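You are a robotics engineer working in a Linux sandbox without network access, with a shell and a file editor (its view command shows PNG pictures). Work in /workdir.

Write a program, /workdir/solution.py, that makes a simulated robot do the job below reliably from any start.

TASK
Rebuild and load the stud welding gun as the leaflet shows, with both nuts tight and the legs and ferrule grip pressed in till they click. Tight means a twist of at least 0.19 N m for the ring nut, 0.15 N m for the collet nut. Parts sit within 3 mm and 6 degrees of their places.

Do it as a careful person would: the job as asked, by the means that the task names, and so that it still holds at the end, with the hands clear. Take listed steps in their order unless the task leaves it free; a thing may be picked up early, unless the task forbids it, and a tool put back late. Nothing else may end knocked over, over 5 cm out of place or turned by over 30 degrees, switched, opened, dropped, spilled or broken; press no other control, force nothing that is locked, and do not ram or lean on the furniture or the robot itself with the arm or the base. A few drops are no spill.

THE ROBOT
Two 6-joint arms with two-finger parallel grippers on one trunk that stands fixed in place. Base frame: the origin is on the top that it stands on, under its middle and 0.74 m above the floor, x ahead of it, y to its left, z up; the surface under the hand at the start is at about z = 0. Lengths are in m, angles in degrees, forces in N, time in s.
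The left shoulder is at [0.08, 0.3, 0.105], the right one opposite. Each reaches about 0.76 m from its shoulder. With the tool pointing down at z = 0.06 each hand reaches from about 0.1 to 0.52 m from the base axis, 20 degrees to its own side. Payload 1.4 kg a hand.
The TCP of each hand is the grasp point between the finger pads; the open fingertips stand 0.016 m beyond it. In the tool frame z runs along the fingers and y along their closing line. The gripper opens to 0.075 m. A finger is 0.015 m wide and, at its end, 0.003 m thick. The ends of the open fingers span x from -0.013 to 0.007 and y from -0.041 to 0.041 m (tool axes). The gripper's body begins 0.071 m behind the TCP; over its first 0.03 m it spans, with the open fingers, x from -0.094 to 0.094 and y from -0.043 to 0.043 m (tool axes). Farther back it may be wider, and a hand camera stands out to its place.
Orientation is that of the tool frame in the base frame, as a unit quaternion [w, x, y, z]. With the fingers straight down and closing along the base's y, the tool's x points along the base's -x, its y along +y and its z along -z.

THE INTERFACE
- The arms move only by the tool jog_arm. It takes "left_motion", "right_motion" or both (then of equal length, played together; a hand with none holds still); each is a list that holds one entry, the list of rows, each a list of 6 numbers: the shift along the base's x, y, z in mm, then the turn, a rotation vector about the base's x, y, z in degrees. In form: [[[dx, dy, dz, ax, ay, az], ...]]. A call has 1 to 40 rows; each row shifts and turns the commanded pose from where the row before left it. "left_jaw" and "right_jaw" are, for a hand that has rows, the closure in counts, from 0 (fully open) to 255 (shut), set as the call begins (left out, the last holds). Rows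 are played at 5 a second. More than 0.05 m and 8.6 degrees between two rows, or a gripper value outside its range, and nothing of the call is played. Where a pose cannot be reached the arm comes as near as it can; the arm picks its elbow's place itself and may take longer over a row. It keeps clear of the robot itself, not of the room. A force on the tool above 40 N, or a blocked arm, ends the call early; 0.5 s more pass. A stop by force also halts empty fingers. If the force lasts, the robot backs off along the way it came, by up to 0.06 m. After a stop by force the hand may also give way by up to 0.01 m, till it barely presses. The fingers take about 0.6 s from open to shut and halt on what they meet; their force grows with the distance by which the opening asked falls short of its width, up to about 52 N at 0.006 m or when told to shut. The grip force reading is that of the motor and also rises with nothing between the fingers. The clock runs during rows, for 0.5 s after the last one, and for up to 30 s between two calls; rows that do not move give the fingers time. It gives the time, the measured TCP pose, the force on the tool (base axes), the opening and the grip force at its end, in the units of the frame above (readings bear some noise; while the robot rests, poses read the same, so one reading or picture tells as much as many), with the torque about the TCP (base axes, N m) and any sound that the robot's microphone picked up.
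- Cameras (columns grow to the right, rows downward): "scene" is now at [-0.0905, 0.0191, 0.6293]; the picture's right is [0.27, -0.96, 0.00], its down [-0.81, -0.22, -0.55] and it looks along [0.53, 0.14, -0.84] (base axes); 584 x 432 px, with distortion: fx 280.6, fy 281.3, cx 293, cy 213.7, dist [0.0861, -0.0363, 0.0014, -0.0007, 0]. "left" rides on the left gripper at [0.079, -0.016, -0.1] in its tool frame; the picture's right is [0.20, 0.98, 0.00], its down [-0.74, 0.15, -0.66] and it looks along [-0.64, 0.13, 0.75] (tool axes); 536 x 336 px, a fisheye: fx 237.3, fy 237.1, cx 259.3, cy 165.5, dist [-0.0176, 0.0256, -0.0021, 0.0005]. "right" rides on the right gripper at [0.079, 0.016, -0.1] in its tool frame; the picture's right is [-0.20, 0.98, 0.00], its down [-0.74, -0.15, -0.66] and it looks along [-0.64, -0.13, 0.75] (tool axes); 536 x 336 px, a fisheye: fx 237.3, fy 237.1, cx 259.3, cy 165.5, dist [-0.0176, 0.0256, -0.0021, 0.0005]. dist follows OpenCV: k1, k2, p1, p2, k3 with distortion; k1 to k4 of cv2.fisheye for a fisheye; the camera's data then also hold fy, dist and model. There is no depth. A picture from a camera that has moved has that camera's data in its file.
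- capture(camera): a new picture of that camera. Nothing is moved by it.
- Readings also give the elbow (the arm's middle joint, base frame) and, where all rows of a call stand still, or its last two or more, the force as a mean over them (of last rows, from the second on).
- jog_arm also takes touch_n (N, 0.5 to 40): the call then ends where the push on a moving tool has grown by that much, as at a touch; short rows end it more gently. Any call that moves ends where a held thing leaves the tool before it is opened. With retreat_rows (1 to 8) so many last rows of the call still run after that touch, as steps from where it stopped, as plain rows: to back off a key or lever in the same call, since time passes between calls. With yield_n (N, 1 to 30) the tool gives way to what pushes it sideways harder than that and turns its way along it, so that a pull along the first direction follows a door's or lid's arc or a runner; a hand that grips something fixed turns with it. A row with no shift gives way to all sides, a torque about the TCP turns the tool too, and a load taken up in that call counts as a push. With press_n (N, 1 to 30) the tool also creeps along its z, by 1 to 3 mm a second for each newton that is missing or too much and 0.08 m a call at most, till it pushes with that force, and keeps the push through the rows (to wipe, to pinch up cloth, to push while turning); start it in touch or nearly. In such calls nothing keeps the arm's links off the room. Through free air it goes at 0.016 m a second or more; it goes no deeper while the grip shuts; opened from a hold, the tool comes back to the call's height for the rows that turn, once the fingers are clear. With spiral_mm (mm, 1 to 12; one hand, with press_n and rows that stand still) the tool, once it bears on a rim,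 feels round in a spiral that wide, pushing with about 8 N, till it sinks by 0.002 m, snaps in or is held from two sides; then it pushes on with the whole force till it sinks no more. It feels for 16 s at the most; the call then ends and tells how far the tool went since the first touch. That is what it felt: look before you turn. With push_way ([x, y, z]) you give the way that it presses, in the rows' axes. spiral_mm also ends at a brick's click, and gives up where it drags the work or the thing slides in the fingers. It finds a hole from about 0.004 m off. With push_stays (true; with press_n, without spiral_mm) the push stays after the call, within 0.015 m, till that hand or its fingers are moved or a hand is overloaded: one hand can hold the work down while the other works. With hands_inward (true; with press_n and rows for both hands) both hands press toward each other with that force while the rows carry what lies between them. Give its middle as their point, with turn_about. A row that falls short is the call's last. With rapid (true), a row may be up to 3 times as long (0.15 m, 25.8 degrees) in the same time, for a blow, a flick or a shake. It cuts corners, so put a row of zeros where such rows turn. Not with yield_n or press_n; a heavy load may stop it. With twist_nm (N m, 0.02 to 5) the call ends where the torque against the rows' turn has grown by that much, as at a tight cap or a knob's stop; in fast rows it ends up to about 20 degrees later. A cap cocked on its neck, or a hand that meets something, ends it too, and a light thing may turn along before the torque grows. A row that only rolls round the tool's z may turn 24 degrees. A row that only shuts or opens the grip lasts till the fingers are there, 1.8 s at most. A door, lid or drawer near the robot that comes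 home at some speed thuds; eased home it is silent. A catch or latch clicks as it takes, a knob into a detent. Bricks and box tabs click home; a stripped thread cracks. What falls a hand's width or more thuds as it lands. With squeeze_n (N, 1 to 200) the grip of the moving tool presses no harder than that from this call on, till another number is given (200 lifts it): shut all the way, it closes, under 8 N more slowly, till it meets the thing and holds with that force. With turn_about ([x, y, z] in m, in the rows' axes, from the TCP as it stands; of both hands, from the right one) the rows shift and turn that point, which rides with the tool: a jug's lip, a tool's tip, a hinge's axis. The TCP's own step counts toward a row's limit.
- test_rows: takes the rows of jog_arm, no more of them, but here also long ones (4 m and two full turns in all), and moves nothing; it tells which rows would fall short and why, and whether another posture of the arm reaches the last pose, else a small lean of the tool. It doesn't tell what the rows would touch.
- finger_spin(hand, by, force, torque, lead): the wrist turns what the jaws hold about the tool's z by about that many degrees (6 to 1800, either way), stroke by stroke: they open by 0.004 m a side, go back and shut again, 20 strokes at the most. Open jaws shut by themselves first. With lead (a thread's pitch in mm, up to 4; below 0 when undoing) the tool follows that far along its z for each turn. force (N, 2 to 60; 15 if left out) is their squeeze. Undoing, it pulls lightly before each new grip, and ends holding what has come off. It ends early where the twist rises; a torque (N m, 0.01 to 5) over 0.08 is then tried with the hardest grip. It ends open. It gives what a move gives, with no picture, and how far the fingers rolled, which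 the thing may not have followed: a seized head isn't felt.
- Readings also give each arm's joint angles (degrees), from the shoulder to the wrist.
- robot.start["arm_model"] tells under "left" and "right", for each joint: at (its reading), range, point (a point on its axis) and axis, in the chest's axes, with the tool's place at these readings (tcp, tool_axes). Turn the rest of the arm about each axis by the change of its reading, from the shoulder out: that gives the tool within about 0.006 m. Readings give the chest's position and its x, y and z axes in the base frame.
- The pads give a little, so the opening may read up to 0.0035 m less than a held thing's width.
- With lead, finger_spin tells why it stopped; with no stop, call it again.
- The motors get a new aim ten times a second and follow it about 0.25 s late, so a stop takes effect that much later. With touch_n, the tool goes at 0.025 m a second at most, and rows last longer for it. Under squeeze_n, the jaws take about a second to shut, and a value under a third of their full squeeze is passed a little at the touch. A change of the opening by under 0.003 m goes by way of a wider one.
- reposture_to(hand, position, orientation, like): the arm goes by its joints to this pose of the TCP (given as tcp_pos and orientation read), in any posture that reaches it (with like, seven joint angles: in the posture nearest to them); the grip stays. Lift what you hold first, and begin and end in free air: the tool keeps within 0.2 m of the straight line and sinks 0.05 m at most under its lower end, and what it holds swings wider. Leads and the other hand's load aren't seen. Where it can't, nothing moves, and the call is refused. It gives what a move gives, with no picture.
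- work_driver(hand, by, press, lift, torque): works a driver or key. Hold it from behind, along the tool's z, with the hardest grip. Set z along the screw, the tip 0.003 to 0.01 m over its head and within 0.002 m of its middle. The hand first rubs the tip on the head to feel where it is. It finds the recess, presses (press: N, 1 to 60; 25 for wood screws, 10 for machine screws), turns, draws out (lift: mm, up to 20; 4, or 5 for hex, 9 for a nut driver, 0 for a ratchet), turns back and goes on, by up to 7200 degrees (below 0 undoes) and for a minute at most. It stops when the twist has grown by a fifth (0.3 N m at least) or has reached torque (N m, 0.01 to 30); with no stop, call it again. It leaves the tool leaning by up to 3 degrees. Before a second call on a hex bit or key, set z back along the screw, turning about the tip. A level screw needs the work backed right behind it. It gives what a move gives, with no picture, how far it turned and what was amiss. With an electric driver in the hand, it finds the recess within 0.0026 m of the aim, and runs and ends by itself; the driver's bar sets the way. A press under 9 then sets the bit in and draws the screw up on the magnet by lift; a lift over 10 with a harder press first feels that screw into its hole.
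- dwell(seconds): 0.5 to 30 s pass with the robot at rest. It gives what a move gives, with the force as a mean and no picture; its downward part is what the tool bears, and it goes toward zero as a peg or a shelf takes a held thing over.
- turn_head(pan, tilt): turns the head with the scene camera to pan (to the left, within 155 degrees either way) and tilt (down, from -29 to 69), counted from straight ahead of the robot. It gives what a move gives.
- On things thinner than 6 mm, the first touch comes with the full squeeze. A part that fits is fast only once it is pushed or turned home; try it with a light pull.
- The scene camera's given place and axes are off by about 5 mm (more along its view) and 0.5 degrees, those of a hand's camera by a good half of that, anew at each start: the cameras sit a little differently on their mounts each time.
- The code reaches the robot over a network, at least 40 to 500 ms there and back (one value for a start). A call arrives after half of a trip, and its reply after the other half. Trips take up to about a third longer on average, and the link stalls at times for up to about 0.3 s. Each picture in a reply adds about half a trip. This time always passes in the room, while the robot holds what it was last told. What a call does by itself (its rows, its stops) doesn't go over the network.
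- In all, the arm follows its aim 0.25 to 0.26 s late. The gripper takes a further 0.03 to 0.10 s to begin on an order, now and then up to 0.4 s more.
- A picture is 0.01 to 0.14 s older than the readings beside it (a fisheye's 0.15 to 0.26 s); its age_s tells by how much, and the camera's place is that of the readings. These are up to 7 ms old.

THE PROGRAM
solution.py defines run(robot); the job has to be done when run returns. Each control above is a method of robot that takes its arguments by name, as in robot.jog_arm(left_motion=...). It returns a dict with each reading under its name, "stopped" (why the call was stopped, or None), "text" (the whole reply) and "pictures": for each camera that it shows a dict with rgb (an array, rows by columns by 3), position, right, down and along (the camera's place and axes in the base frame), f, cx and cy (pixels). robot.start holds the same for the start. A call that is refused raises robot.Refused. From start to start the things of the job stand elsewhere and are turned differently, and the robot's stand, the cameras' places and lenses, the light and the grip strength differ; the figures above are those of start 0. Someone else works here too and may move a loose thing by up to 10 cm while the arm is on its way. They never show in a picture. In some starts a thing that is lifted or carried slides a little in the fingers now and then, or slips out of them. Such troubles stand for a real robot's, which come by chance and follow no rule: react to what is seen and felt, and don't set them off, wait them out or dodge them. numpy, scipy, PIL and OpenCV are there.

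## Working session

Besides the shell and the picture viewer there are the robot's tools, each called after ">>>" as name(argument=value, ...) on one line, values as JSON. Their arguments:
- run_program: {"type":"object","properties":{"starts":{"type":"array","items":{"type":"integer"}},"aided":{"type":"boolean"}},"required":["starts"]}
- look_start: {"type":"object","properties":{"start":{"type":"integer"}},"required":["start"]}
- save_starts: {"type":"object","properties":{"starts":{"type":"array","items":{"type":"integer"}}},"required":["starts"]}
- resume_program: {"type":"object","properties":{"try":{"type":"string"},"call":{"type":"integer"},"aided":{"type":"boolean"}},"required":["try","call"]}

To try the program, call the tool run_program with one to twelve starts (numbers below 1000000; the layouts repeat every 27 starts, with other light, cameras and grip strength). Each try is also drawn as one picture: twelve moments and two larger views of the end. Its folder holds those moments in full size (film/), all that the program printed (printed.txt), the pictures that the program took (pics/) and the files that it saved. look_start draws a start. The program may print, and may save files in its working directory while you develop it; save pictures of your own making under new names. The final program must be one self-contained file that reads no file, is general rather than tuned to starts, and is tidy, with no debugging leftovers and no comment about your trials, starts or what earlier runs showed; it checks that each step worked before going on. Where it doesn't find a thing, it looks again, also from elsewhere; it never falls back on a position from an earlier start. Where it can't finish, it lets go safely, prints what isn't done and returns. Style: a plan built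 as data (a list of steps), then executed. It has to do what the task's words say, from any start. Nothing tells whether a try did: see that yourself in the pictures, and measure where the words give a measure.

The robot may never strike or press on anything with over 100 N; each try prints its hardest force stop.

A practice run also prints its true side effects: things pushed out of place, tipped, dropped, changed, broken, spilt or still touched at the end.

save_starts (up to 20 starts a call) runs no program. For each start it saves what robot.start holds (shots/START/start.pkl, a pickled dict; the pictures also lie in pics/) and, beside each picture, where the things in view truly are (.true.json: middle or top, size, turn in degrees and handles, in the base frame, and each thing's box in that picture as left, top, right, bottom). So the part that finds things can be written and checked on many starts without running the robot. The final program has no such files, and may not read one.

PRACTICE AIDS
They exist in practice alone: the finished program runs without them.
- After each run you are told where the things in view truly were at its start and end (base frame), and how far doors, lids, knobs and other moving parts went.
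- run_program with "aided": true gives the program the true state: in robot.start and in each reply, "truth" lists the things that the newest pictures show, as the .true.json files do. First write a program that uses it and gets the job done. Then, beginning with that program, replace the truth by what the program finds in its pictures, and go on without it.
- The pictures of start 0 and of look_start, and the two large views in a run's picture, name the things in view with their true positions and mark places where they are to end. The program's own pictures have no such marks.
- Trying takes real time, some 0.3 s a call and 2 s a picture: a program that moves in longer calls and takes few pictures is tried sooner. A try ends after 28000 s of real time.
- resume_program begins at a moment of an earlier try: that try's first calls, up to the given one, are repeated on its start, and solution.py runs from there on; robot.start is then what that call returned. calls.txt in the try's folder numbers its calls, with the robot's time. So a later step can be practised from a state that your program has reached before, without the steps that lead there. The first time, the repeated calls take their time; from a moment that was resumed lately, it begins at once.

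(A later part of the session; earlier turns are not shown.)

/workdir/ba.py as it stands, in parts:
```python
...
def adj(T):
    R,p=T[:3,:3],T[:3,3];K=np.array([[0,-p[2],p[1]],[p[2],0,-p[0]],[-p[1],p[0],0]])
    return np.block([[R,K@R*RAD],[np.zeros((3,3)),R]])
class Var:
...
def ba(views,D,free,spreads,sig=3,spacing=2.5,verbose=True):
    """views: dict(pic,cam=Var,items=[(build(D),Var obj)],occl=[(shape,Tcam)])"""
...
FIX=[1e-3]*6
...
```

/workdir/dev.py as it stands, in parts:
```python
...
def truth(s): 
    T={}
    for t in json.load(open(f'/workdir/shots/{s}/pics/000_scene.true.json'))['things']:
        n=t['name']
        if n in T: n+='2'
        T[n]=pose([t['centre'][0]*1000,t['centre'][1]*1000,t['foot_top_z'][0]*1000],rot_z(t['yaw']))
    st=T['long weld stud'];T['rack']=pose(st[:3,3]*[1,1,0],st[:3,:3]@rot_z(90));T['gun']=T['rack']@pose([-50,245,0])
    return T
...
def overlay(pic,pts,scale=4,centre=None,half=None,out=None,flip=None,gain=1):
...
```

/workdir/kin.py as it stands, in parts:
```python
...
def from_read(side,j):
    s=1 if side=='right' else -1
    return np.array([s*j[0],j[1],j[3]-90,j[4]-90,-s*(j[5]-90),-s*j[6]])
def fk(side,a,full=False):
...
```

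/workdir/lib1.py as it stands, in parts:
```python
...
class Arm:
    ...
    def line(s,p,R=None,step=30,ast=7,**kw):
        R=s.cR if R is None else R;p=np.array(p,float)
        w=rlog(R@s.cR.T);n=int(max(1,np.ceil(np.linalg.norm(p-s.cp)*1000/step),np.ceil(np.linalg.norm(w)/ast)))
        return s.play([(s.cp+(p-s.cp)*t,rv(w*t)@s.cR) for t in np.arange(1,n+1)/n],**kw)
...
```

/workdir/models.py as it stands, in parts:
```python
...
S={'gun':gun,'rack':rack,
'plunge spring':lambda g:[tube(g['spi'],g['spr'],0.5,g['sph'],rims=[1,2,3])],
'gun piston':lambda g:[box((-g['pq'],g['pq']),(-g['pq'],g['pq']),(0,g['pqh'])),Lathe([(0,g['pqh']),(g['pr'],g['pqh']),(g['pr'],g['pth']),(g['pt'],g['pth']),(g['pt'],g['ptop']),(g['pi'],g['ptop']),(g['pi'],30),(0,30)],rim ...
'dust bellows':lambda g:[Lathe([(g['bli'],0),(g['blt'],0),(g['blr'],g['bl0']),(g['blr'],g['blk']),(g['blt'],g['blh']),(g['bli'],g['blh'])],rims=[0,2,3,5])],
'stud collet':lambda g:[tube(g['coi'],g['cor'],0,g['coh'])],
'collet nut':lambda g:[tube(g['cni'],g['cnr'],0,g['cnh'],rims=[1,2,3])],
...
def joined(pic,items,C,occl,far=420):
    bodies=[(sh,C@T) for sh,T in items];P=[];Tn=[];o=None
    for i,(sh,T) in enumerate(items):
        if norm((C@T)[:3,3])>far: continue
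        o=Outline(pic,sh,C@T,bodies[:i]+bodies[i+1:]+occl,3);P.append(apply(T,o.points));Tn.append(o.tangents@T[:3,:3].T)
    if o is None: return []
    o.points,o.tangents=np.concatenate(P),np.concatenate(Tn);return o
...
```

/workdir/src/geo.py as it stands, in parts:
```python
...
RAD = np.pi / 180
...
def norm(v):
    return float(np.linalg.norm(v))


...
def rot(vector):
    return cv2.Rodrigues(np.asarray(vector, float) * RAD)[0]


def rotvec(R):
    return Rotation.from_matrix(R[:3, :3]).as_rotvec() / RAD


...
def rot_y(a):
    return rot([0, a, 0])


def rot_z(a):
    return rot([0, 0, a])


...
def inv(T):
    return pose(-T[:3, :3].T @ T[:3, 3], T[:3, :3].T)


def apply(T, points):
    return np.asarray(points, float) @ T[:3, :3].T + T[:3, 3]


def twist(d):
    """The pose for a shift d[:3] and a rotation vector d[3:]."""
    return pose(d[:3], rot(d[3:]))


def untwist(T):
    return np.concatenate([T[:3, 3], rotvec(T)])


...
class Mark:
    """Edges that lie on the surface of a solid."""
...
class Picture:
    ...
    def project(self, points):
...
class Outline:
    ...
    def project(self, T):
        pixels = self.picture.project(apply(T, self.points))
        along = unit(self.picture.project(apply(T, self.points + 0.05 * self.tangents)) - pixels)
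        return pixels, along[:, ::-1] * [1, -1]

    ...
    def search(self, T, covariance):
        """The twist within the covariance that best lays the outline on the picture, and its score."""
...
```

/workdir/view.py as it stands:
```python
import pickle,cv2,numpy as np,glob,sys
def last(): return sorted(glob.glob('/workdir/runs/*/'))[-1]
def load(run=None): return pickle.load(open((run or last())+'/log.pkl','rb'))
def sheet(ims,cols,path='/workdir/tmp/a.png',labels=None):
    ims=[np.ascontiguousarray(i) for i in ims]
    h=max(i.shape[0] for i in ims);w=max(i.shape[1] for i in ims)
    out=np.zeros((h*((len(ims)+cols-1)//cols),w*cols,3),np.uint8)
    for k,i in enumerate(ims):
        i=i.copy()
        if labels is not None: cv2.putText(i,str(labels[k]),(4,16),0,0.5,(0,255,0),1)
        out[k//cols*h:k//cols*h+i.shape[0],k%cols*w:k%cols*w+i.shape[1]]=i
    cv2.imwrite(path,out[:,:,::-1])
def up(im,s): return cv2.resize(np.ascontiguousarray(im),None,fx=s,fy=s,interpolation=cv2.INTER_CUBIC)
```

```bash
cd /workdir && cat > src/kinematics.py <<'E'
from geo import *

# ---------------------------------------------------------------- the arms' geometry

SIDES = ("left", "right")
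SHOULDER = {"left": np.array([60.0, 300, 105]), "right": np.array([60.0, -300, 105])}
LIMITS = {"left": np.array([[-173.0, -88, -88, -178, -88, -118], [148, 118, 85, -2, 88, 118]]),
          "right": np.array([[-148.0, -88, -88, -178, -88, -118], [173, 118, 85, -2, 88, 118]])}
LINKS = ((0, 0, 0), (20, 0, 0), (0, 0, 264), (245, 0, 60), (0, 0, -74), (0, 0, 0))
AXES = (2, 1, 1, 1, 0, 2)
DOWN = np.diag([-1.0, 1, -1])
TOOL = pose((-44, 0, -166.3), DOWN)


def pointing(yaw, pitch):
    """The tool's orientation with its fingers tipped from straight down by pitch toward yaw."""
    return rot_z(yaw) @ rot_y(-pitch) @ DOWN


def link_poses(side, q):
    """The poses of the six links and of the tool, for joint angles of shape (..., 6)."""
    q = np.asarray(q, float) * RAD
    T, poses = pose(SHOULDER[side]), []
    for j, (link, axis) in enumerate(zip(LINKS, AXES)):
        a, b = (axis + 1) % 3, (axis + 2) % 3
        joint = np.tile(pose(link), q.shape[:-1] + (1, 1))
        joint[..., a, a] = joint[..., b, b] = np.cos(q[..., j])
        joint[..., b, a], joint[..., a, b] = np.sin(q[..., j]), -np.sin(q[..., j])
        T = T @ joint
        poses.append(T)
    return np.stack(poses + [T @ TOOL], -3)


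def forward(side, q):
    return link_poses(side, q)[..., 6, :, :]


def joint_rates(side, q, point=None):
    """Shift of a point (by default the TCP) and turn of the tool per degree of each joint."""
    poses = link_poses(side, q)
    axes = poses[np.arange(6), :3, AXES]
    point = poses[6, :3, 3] if point is None else point
    return np.hstack([np.cross(axes, point - poses[:6, :3, 3]) * RAD, axes]).T


def inverse(side, T):
    """Joint angles for tool poses of shape (..., 4, 4); NaN where the arm is too short."""
    wrist = T @ inv(TOOL)
    x, y, z = np.moveaxis(wrist[..., :3, 3] - SHOULDER[side], -1, 0)
    turn = np.arctan2(y, x)
    cos, sin = np.cos(turn)[..., None], np.sin(turn)[..., None]
    ahead = cos * wrist[..., 0, :3] + sin * wrist[..., 1, :3]
    across = cos * wrist[..., 1, :3] - sin * wrist[..., 0, :3]
    slope = np.arctan2(ahead[..., 2], wrist[..., 2, 2])
    r = np.hypot(x, y) - LINKS[1][0] - LINKS[4][2] * np.sin(slope)
    z = z - LINKS[4][2] * np.cos(slope)
    upper, fore, far = LINKS[2][2], norm(LINKS[3]), np.hypot(r, z)
    bend = (upper ** 2 + far ** 2 - fore ** 2) / (2 * upper * far)
    lift = np.arctan2(r, z) - np.arccos(np.where(np.abs(bend) <= 1, bend, np.nan))
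    elbow = np.arctan2(r - upper * np.sin(lift), z - upper * np.cos(lift)) - np.arctan2(LINKS[3][0], LINKS[3][2])
    return np.stack([turn, lift, elbow - lift, slope - elbow, -np.arcsin(across[..., 2].clip(-1, 1)),
                     np.arctan2(across[..., 0], across[..., 1])], -1) / RAD


def joint_room(side, q):
    """How far the joint nearest to its end is from it."""
    return np.nan_to_num(np.minimum(q - LIMITS[side][0], LIMITS[side][1] - q).min(-1), nan=-99)


def between(a, b, step):
    """Evenly spaced values after a up to b, no component moving by more than step."""
    count = max(1, int(np.ceil(np.abs((np.asarray(b, float) - a) / step).max() - 1e-6)))
    return [a + (np.asarray(b, float) - a) * (i + 1) / count for i in range(count)]


def straight(A, B, mm, degrees):
    """Poses after A up to B along a straight line."""
    shift, turn = B[:3, 3] - A[:3, 3], rotvec(B[:3, :3] @ A[:3, :3].T)
    return [pose(A[:3, 3] + t * shift, rot(t * turn) @ A[:3, :3])
            for t in between(0.0, 1.0, 1 / max(norm(shift) / mm, norm(turn) / degrees, 1))]
E
cat > src/filter.py <<'E'
from kinematics import *

# ---------------------------------------------------------------- what is where: one Kalman filter


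def adjoint(T):
    """Turns a twist in the frame T into the same twist in T's parent."""
    R, p = T[:3, :3], T[:3, 3]
    return np.block([[R, np.cross(p, R.T).T * RAD], [np.zeros((3, 3)), R]])


def spread(sigma, about=None):
    """The covariance of a twist with these deviations along the axes of the frame about."""
    covariance = np.diag(np.square(sigma, dtype=float))
    return covariance if about is None else adjoint(about) @ covariance @ adjoint(about).T


class Belief:
    """The joint uncertainty of all frames: hands, cameras, fixtures and parts."""

    def __init__(self):
        self.frames = []
        self.covariance = np.zeros((0, 0))

    def add(self, frame, sigma):
        start = len(self.covariance)
        self.covariance = np.pad(self.covariance, (0, len(sigma)))
        self.covariance[start:, start:] = spread(sigma)
        self.frames.append(frame)
        return slice(start, start + len(sigma))

    def relative(self, a, b):
        """The pose of frame b in frame a (None is the table), and its derivative by the state."""
        if a is None:
            return b.pose, b.jacobian()
        T = inv(a.pose) @ b.pose
        return T, b.jacobian() - adjoint(inv(T)) @ a.jacobian()

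    def doubt(self, a, b):
        J = self.relative(a, b)[1]
        return J @ self.covariance @ J.T

    def fuse(self, a, b, weights, values):
        """Takes in that weights @ (the error twist of b in a) was measured as values, at unit noise."""
        H = weights @ self.relative(a, b)[1]
        cross = self.covariance @ H.T
        gain = cross @ np.linalg.inv(H @ cross + np.eye(len(H)))
        self.covariance = self.covariance - gain @ cross.T
        self.covariance = (self.covariance + self.covariance.T) / 2
        for frame in self.frames:
            frame.correct(gain @ values)

    def rewrite(self, slot, rows, noise):
        """Replaces the errors in slot by rows @ (the state's error) plus noise."""
        F = np.eye(len(self.covariance))
        F[slot] = rows
        self.covariance = F @ self.covariance @ F.T
        self.covariance[slot, slot] += noise


class Frame:
    """An uncertain pose that rides on a parent frame, or stands on the table."""

    def __init__(self, belief, T, sigma, parent=None):
        self.belief, self.local, self.parent = belief, T, parent
        self.slot = belief.add(self, sigma)

    @property
    def pose(self):
        return self.local if self.parent is None else self.parent.pose @ self.local

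    @property
    def position(self):
        return self.pose[:3, 3]

    def own_rows(self):
        return np.eye(len(self.belief.covariance))[self.slot]

    def jacobian(self):
        if self.parent is None:
            return self.own_rows()
        return self.own_rows() + adjoint(inv(self.local)) @ self.parent.jacobian()

    def correct(self, error):
        self.local = self.local @ twist(error[self.slot])

    def put(self, T, sigma, parent=None):
        """Forgets all that was known and starts from T in the parent."""
        self.local, self.parent = T, parent
        self.belief.rewrite(self.slot, 0, spread(sigma))

    def ride(self, parent):
        """Stays where it is, but from now on moves with this parent."""
        self.local, rows = self.belief.relative(parent, self)
        self.parent = parent
        self.belief.rewrite(self.slot, rows, 0)

    def loosen(self, sigma, about=None):
        self.belief.covariance[self.slot, self.slot] += spread(sigma, about)

    def tie(self, other, T, sigma, about=None):
        """Takes in that this frame lies at T in the other, within sigma along the axes of about."""
        weights = np.diag(1 / np.array(sigma, float)) @ adjoint(np.eye(4) if about is None else inv(about))
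        error = untwist(inv(self.belief.relative(other, self)[0]) @ T)
        self.belief.fuse(other, self, weights, weights @ error)


class Wrist(Frame):
    """Where a hand truly is: the read joints plus their offsets, a shift, and a drifting rest."""

    DRIFT = np.array([0.8, 0.8, 0.8, 0.25, 0.25, 0.25])

    def __init__(self, belief, side):
        super().__init__(belief, np.eye(4), self.DRIFT)
        self.side, self.joints, self.offsets = side, None, np.zeros(9)
        self.offset_slot = belief.add(_Inert(), [1.0, 0.8, 0.8, 2.6, 2.2, 2.6, 11, 9, 4])

    def true(self, q):
        return pose(self.offsets[6:]) @ forward(self.side, q + self.offsets[:6]) @ self.local

    def joints_for(self, T):
        """What the joints have to read for the hand to be truly at T."""
        return inverse(self.side, pose(-self.offsets[6:]) @ T @ inv(self.local)) - self.offsets[:6]

    @property
    def pose(self):
        return self.true(self.joints)

    def jacobian(self):
        J, back = self.own_rows(), self.pose[:3, :3].T
        rates = np.hstack([joint_rates(self.side, self.joints + self.offsets[:6]), np.eye(6, 3)])
        J[:, self.offset_slot] = np.kron(np.eye(2), back) @ rates
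        return J

    def correct(self, error):
        super().correct(error)
        self.offsets = self.offsets + error[self.offset_slot]

    def move(self, joints):
        if self.joints is not None and norm(joints - self.joints) > 0.15:
            kept = np.exp(-0.01 - norm(joints - self.joints) / 120)
            self.local = twist(kept * untwist(self.local))
            self.belief.rewrite(self.slot, kept * self.own_rows(), spread(self.DRIFT) * (1 - kept ** 2))
        self.joints = joints
E
python3 - <<'E'
s=open('/workdir/src/filter.py').read()
s=s.replace("""        self.frames.append(frame)
        return slice""","""        return slice""").replace("def add(self, frame, sigma):","def add(self, sigma):").replace("""        self.slot = belief.add(self, sigma)
""","""        self.slot = belief.add(sigma)
        belief.frames.append(self)
""").replace("belief.add(_Inert(), [","belief.add([")
open('/workdir/src/filter.py','w').write(s)
E
mv src/filter.py src/belief.py
cat > tmp/t.py <<'E'
from belief import *
import kin,ba
rng=np.random.default_rng(0)
q=np.array([10,5,10,-40,10,20.])+rng.normal(size=(3,6))*10
T=forward('left',q);p,R=kin.fk('left',q[0]);print(np.abs(T[0]-pose(p*1000,R)).max(),np.abs(inverse('left',T)-q).max(),np.abs(adjoint(T[0])-ba.adj(T[0])).max())
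b=Belief();w=Wrist(b,'left');w.move(q[0]);f=Frame(b,twist(rng.normal(size=6)*20),[1]*6,w);g=Frame(b,twist(rng.normal(size=6)*50),[1]*6)
T,J=b.relative(f,g);d=rng.normal(size=len(b.covariance))*0.01
for x in b.frames:x.correct(d)
print(untwist(inv(T)@b.relative(f,g)[0]),J@d)
E
./py tmp/t.py
cat > tmp/t.py <<'E'
from dev import *
from kinematics import *
import kin
ims=[]
for s in (1,4,21,16):
    d=start(s);pic=Picture(d['pictures']['scene']);pts=[]
    for side in SIDES:
        P=link_poses(side,kin.from_read(side,d[side+'_joint angles']))[:,:3,3];P=np.vstack([P[0]*[1,1,0],P])
        pts.append(pic.project(apply(inv(pic.given),np.concatenate([np.linspace(a,b,12) for a,b in zip(P,P[1:])]))))
    ims.append(overlay(pic,pts,centre=(292,216),half=(292,216),scale=1.7,gain=1.3))
sheet(ims,2)
E
./py tmp/t.py
```

```text
1.1368683772161603e-13 1.4210854715202004e-14 8.881784197001252e-16
[ 0.12  0.25 -0.23  0.02 -0.02 -0.01] [ 0.12  0.25 -0.23  0.02 -0.02 -0.01]
```

View /workdir/tmp/a.png

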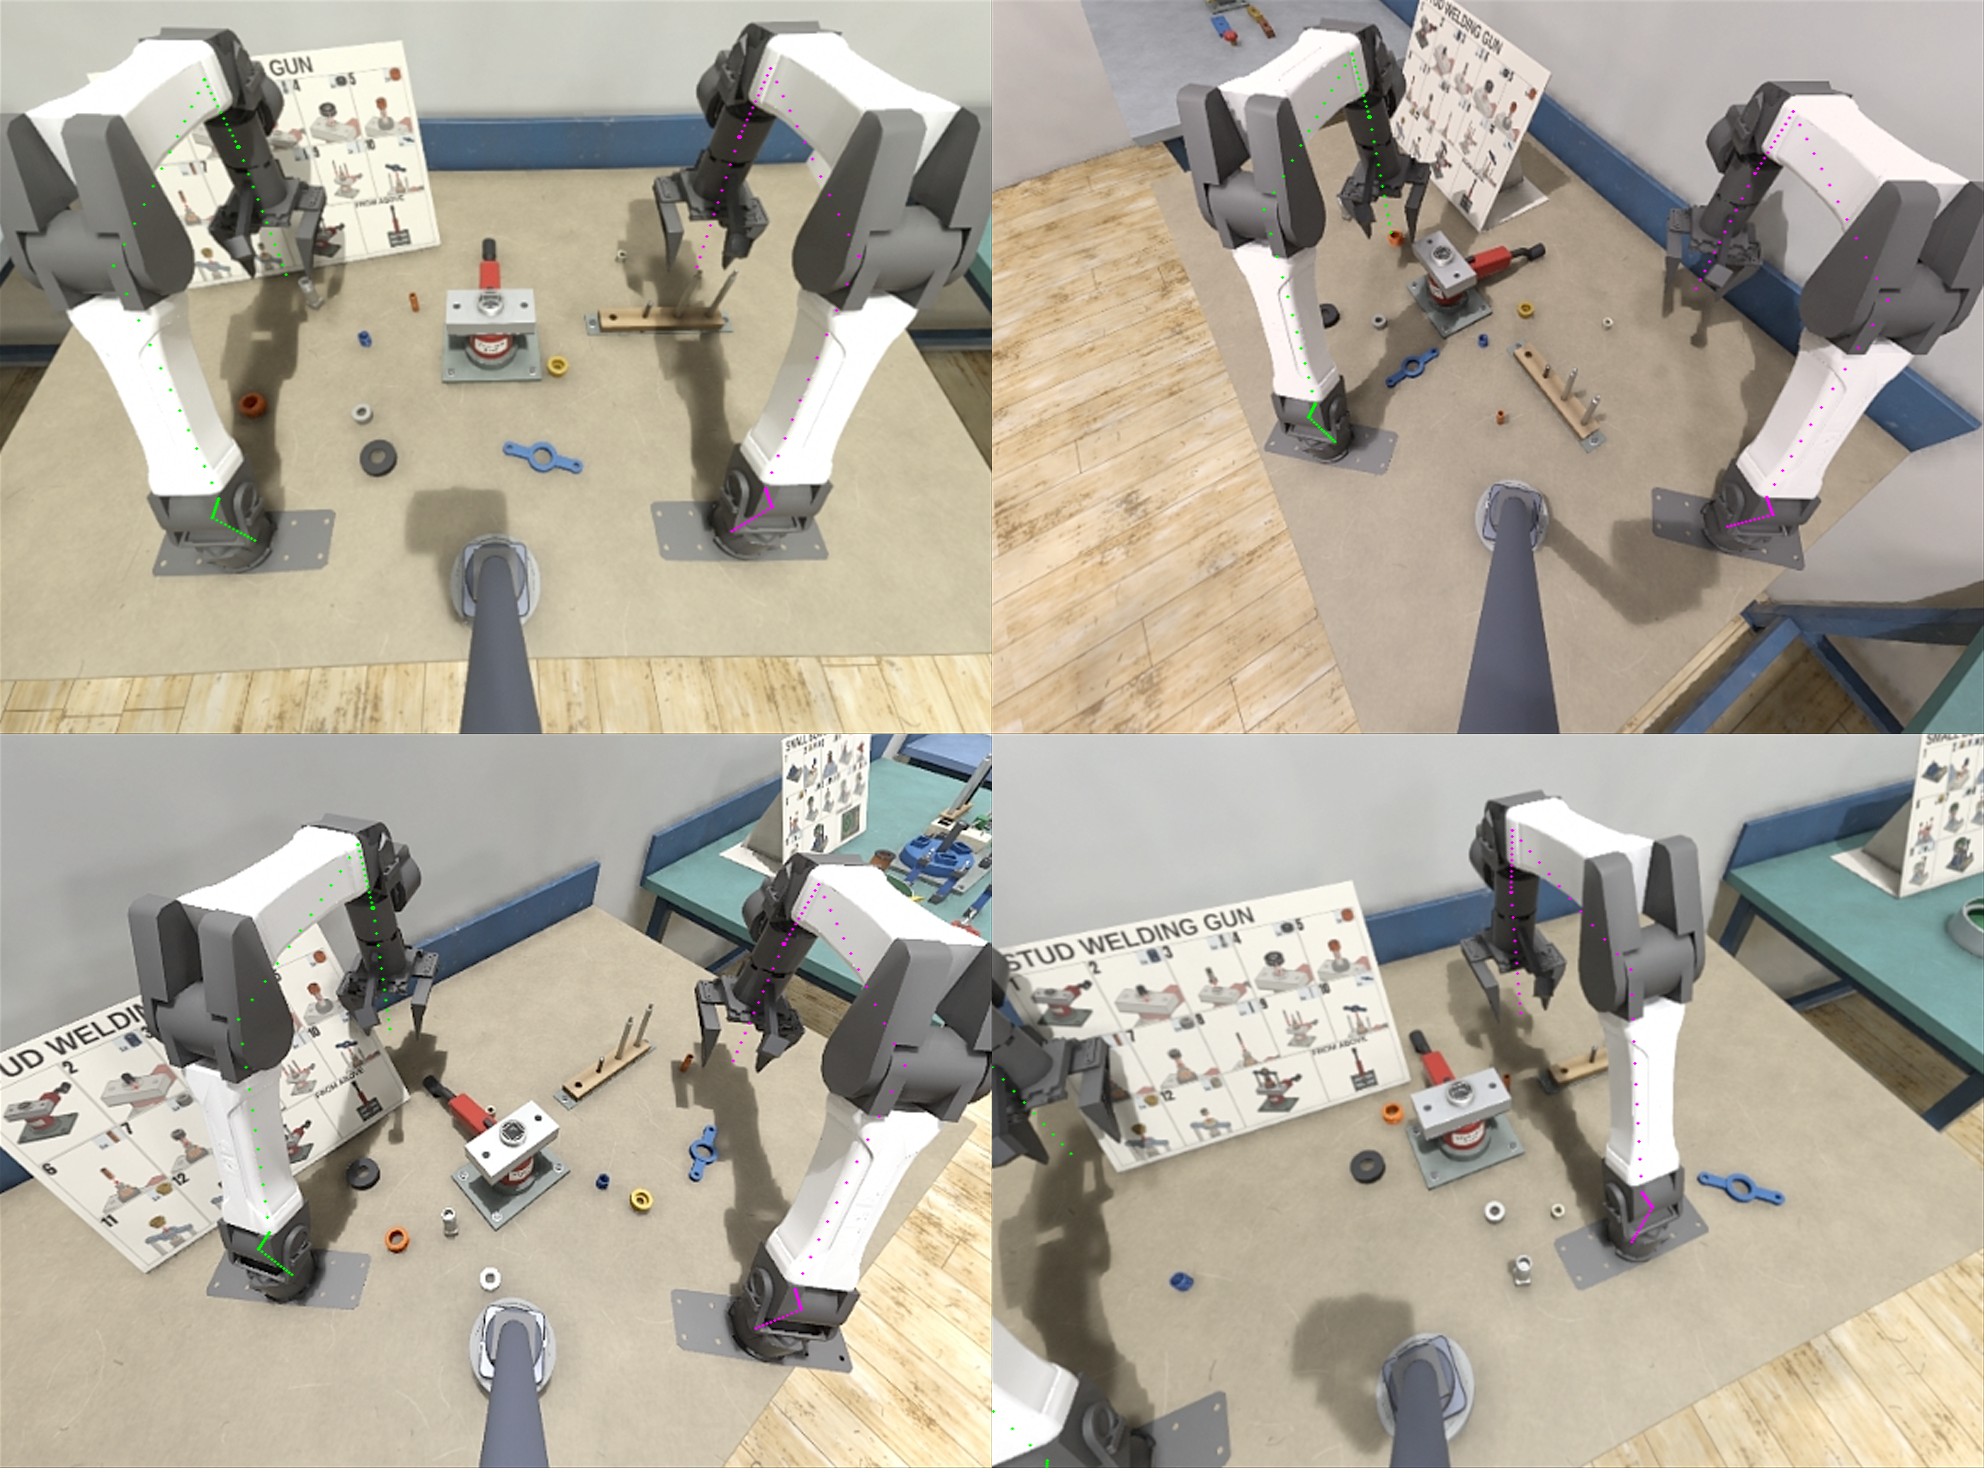

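```bash
cd /workdir && cat > tmp/t.py <<'E'
from models import *
G=dict(w=210,y0=-94,z0=2,y1=-25,z1=263,lx=445,lz=80,ly0=-645,ly1=630,mr=60,c0=137,c1=185,cz=38,cr=12)
leaf=lambda g:[Mark(*[('line',a,b) for a,b in (((-g['w'],g['y0'],g['z0']),(g['w'],g['y0'],g['z0'])),((-g['w'],g['y1'],g['z1']),(g['w'],g['y1'],g['z1'])),((-g['w'],g['y0'],g['z0']),(-g['w'],g['y1'],g['z1'])),((g['w'],g['y0'],g['z0']),(g['w'],g['y1'],g['z1'])))])]
ledge=lambda g:[Mark(('line',(g['lx'],g['ly0'],0),(g['lx'],g['ly1'],0)),('line',(g['lx'],g['ly0'],g['lz']),(g['lx'],g['ly1'],g['lz'])),('line',(g['lx'],g['ly0'],0),(g['lx'],g['ly0'],g['lz'])),('line',(g['lx'],g['ly0'],0),(-400,g['ly0'],0)),('line',(g['lx'],g['ly1'],0),(-400,g['ly1'],0)))]
_,D,_=pickle.load(open('tmp/ba1s.pkl','rb'));G.update(D)
views=[]
for s in (1,3,4,5,21,16,2,13,19,30,31,32):
    d=start(s);pic=Picture(d['pictures']['scene']);T=truth(s)
    C0=pic.given;sig=np.array([4,4,6,.4,.4,.4])
    items=[(S['gun'],Var(T['gun'],FIX)),(S['rack'],Var(T['rack'],FIX)),(leaf,Var(T['leaflet'],[1,1,.01,.01,.01,.4])),(ledge,Var(T['gun'],FIX))]
    o=joined(pic,[(f(G),v.T) for f,v in items[:2]],inv(C0),[],2000);dd,q=o.search(inv(C0),adj(C0)@np.diag(sig**2)@adj(C0).T);c=Var(C0,sig);c.T=inv(inv(C0)@twist(dd))
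    views.append(dict(pic=pic,cam=c,items=items))
ba(views,G,['w','y0','z0','y1','z1','lx','lz','ly0','ly1'],[6,5,4,3,3,2,2,1.5,1],sig=30)
sheet([overlay(v['pic'],v['out'],centre=(292,160),half=(292,160),scale=1.7,gain=1.3) for v in views[:6]],2)
E
./py tmp/t.py
```

```text
q 0.587 w=208.52(0.52), y0=-91.47(0.91), z0=0.06(1.29), y1=-18.06(1.18), z1=259.51(1.09), lx=447.72(0.68), lz=98.63(0.33), ly0=-647.43(0.70), ly1=649.70(1.20)
```

View /workdir/tmp/a.png

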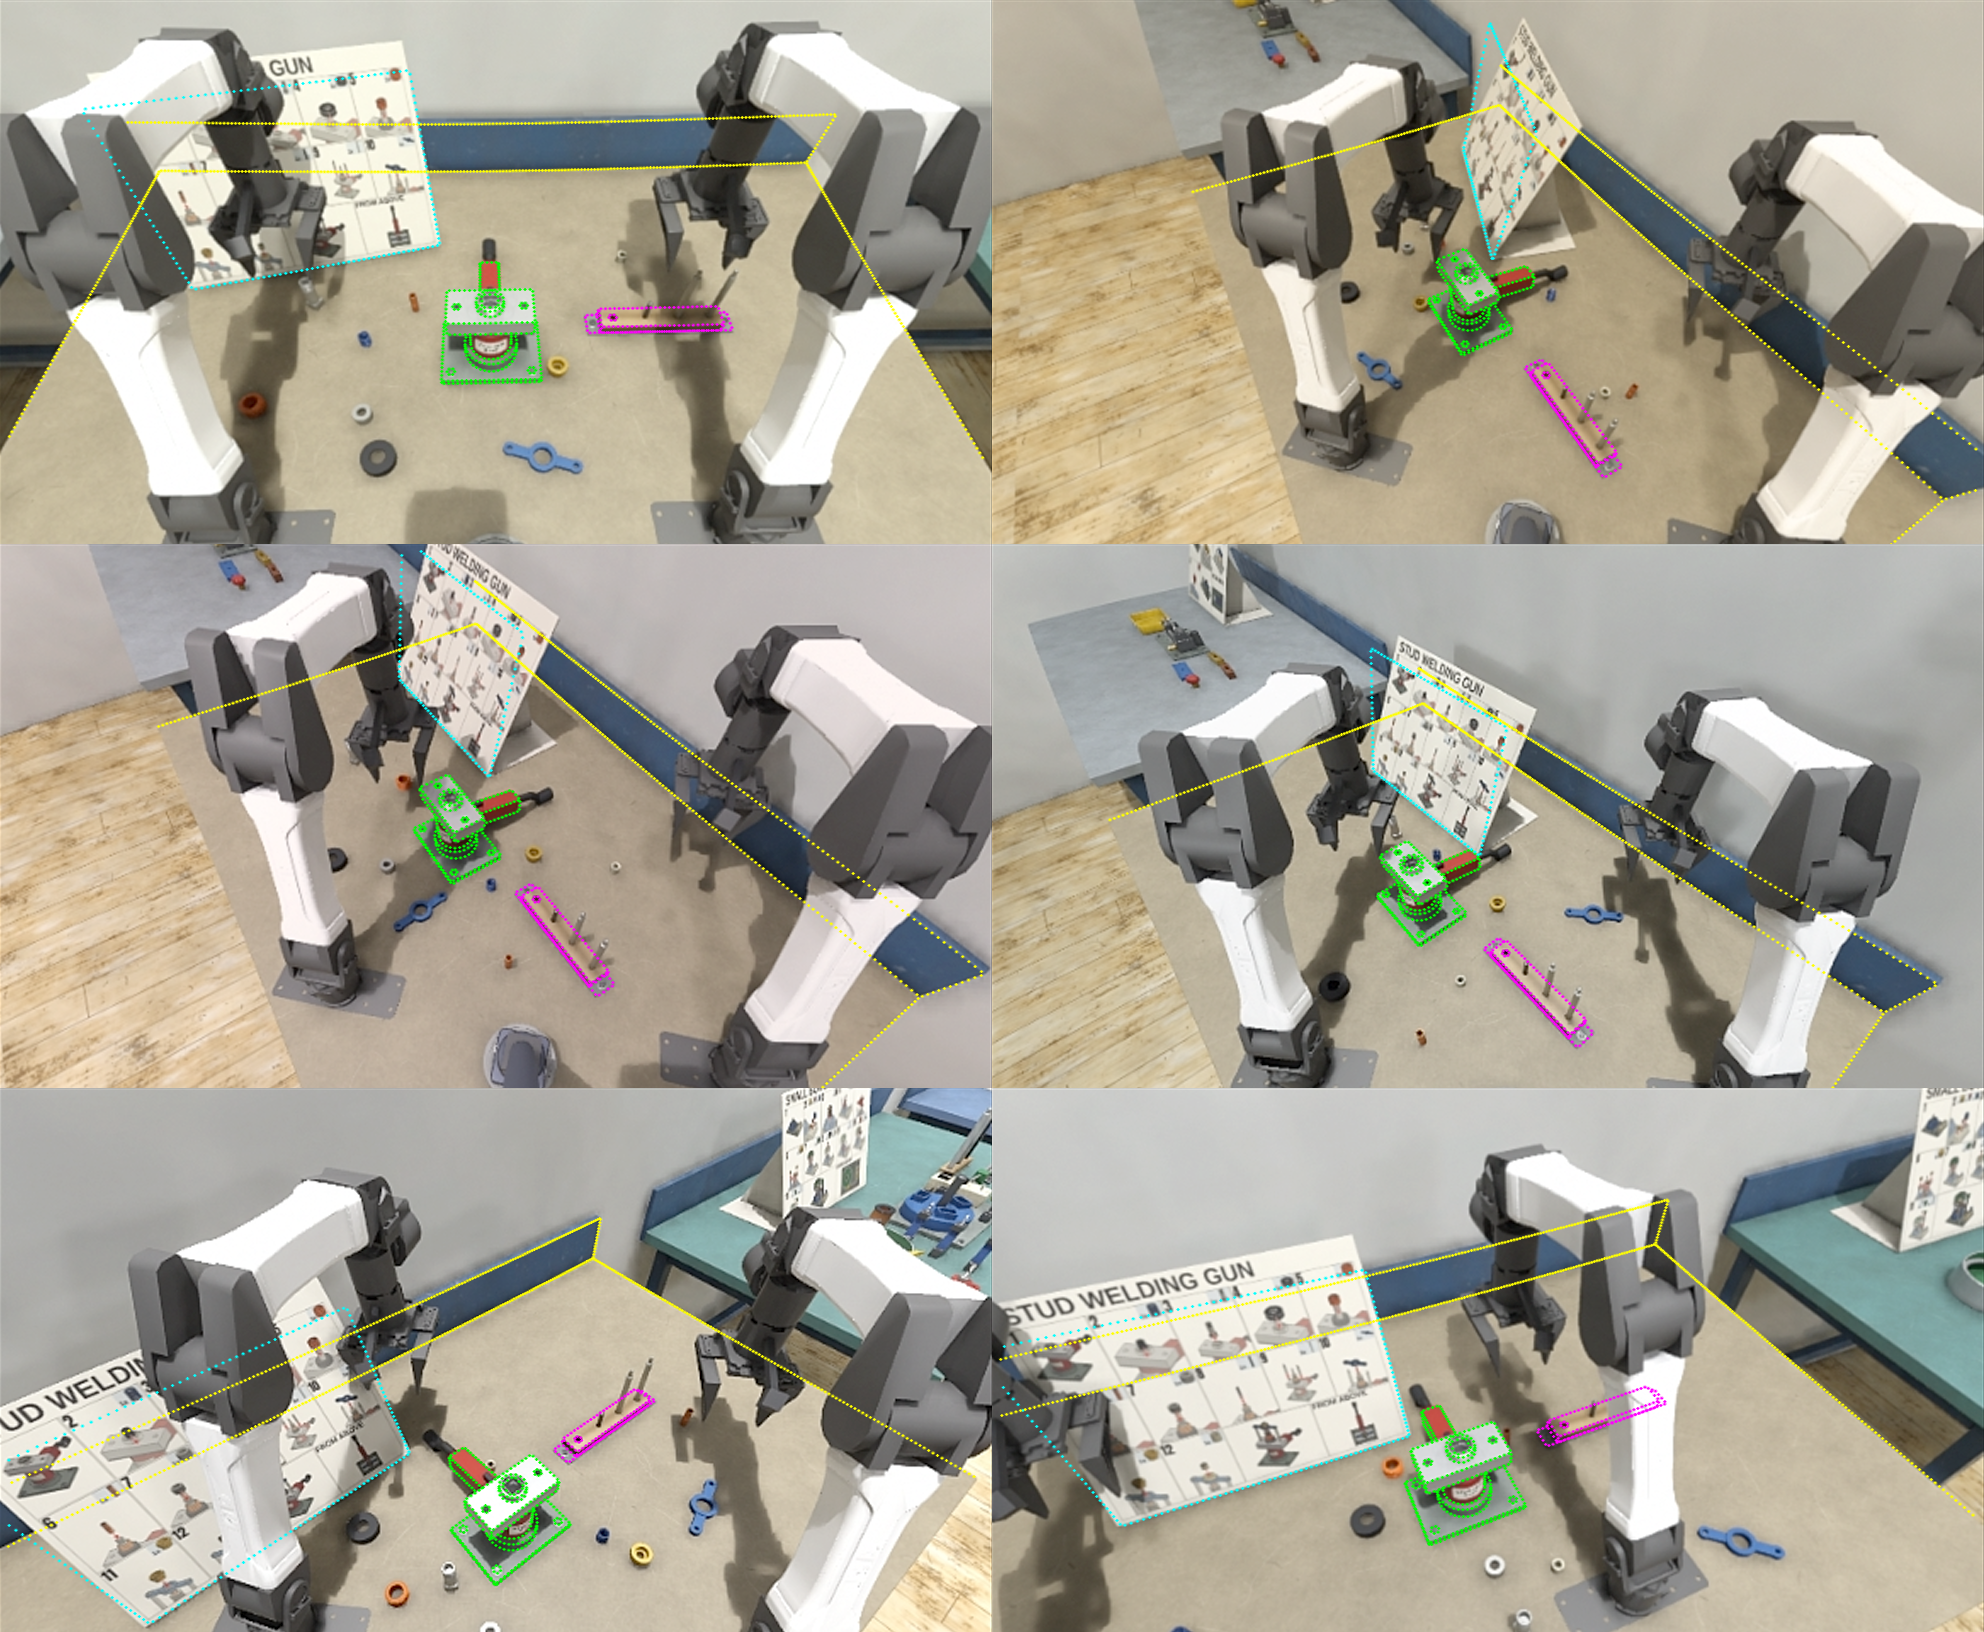

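```bash
cd /workdir && sed -i 's/y1=-25/y1=42/' tmp/t.py && ./py tmp/t.py && cat > tmp/t2.py <<'E'
from view import *
import glob
fs=sorted(glob.glob('runs/005_start6/pics/*_left.png'))+sorted(glob.glob('runs/005_start6/pics/*_right.png'))
print(len(fs))
ims=[cv2.imread(f)[::-1,::-1,::-1] for f in fs]
sheet([up(ims[i][100:336,60:480],2.2) for i in (4,7,21,24,-5,-3)],2,path='tmp/b.png')
E
./py tmp/t2.py
```

```text
q 0.672 w=210.52(0.38), y0=-94.96(0.73), z0=4.34(0.98), y1=54.99(0.85), z1=264.67(0.75), lx=447.75(0.67), lz=98.74(0.32), ly0=-647.98(0.70), ly1=648.70(1.14)
37
```

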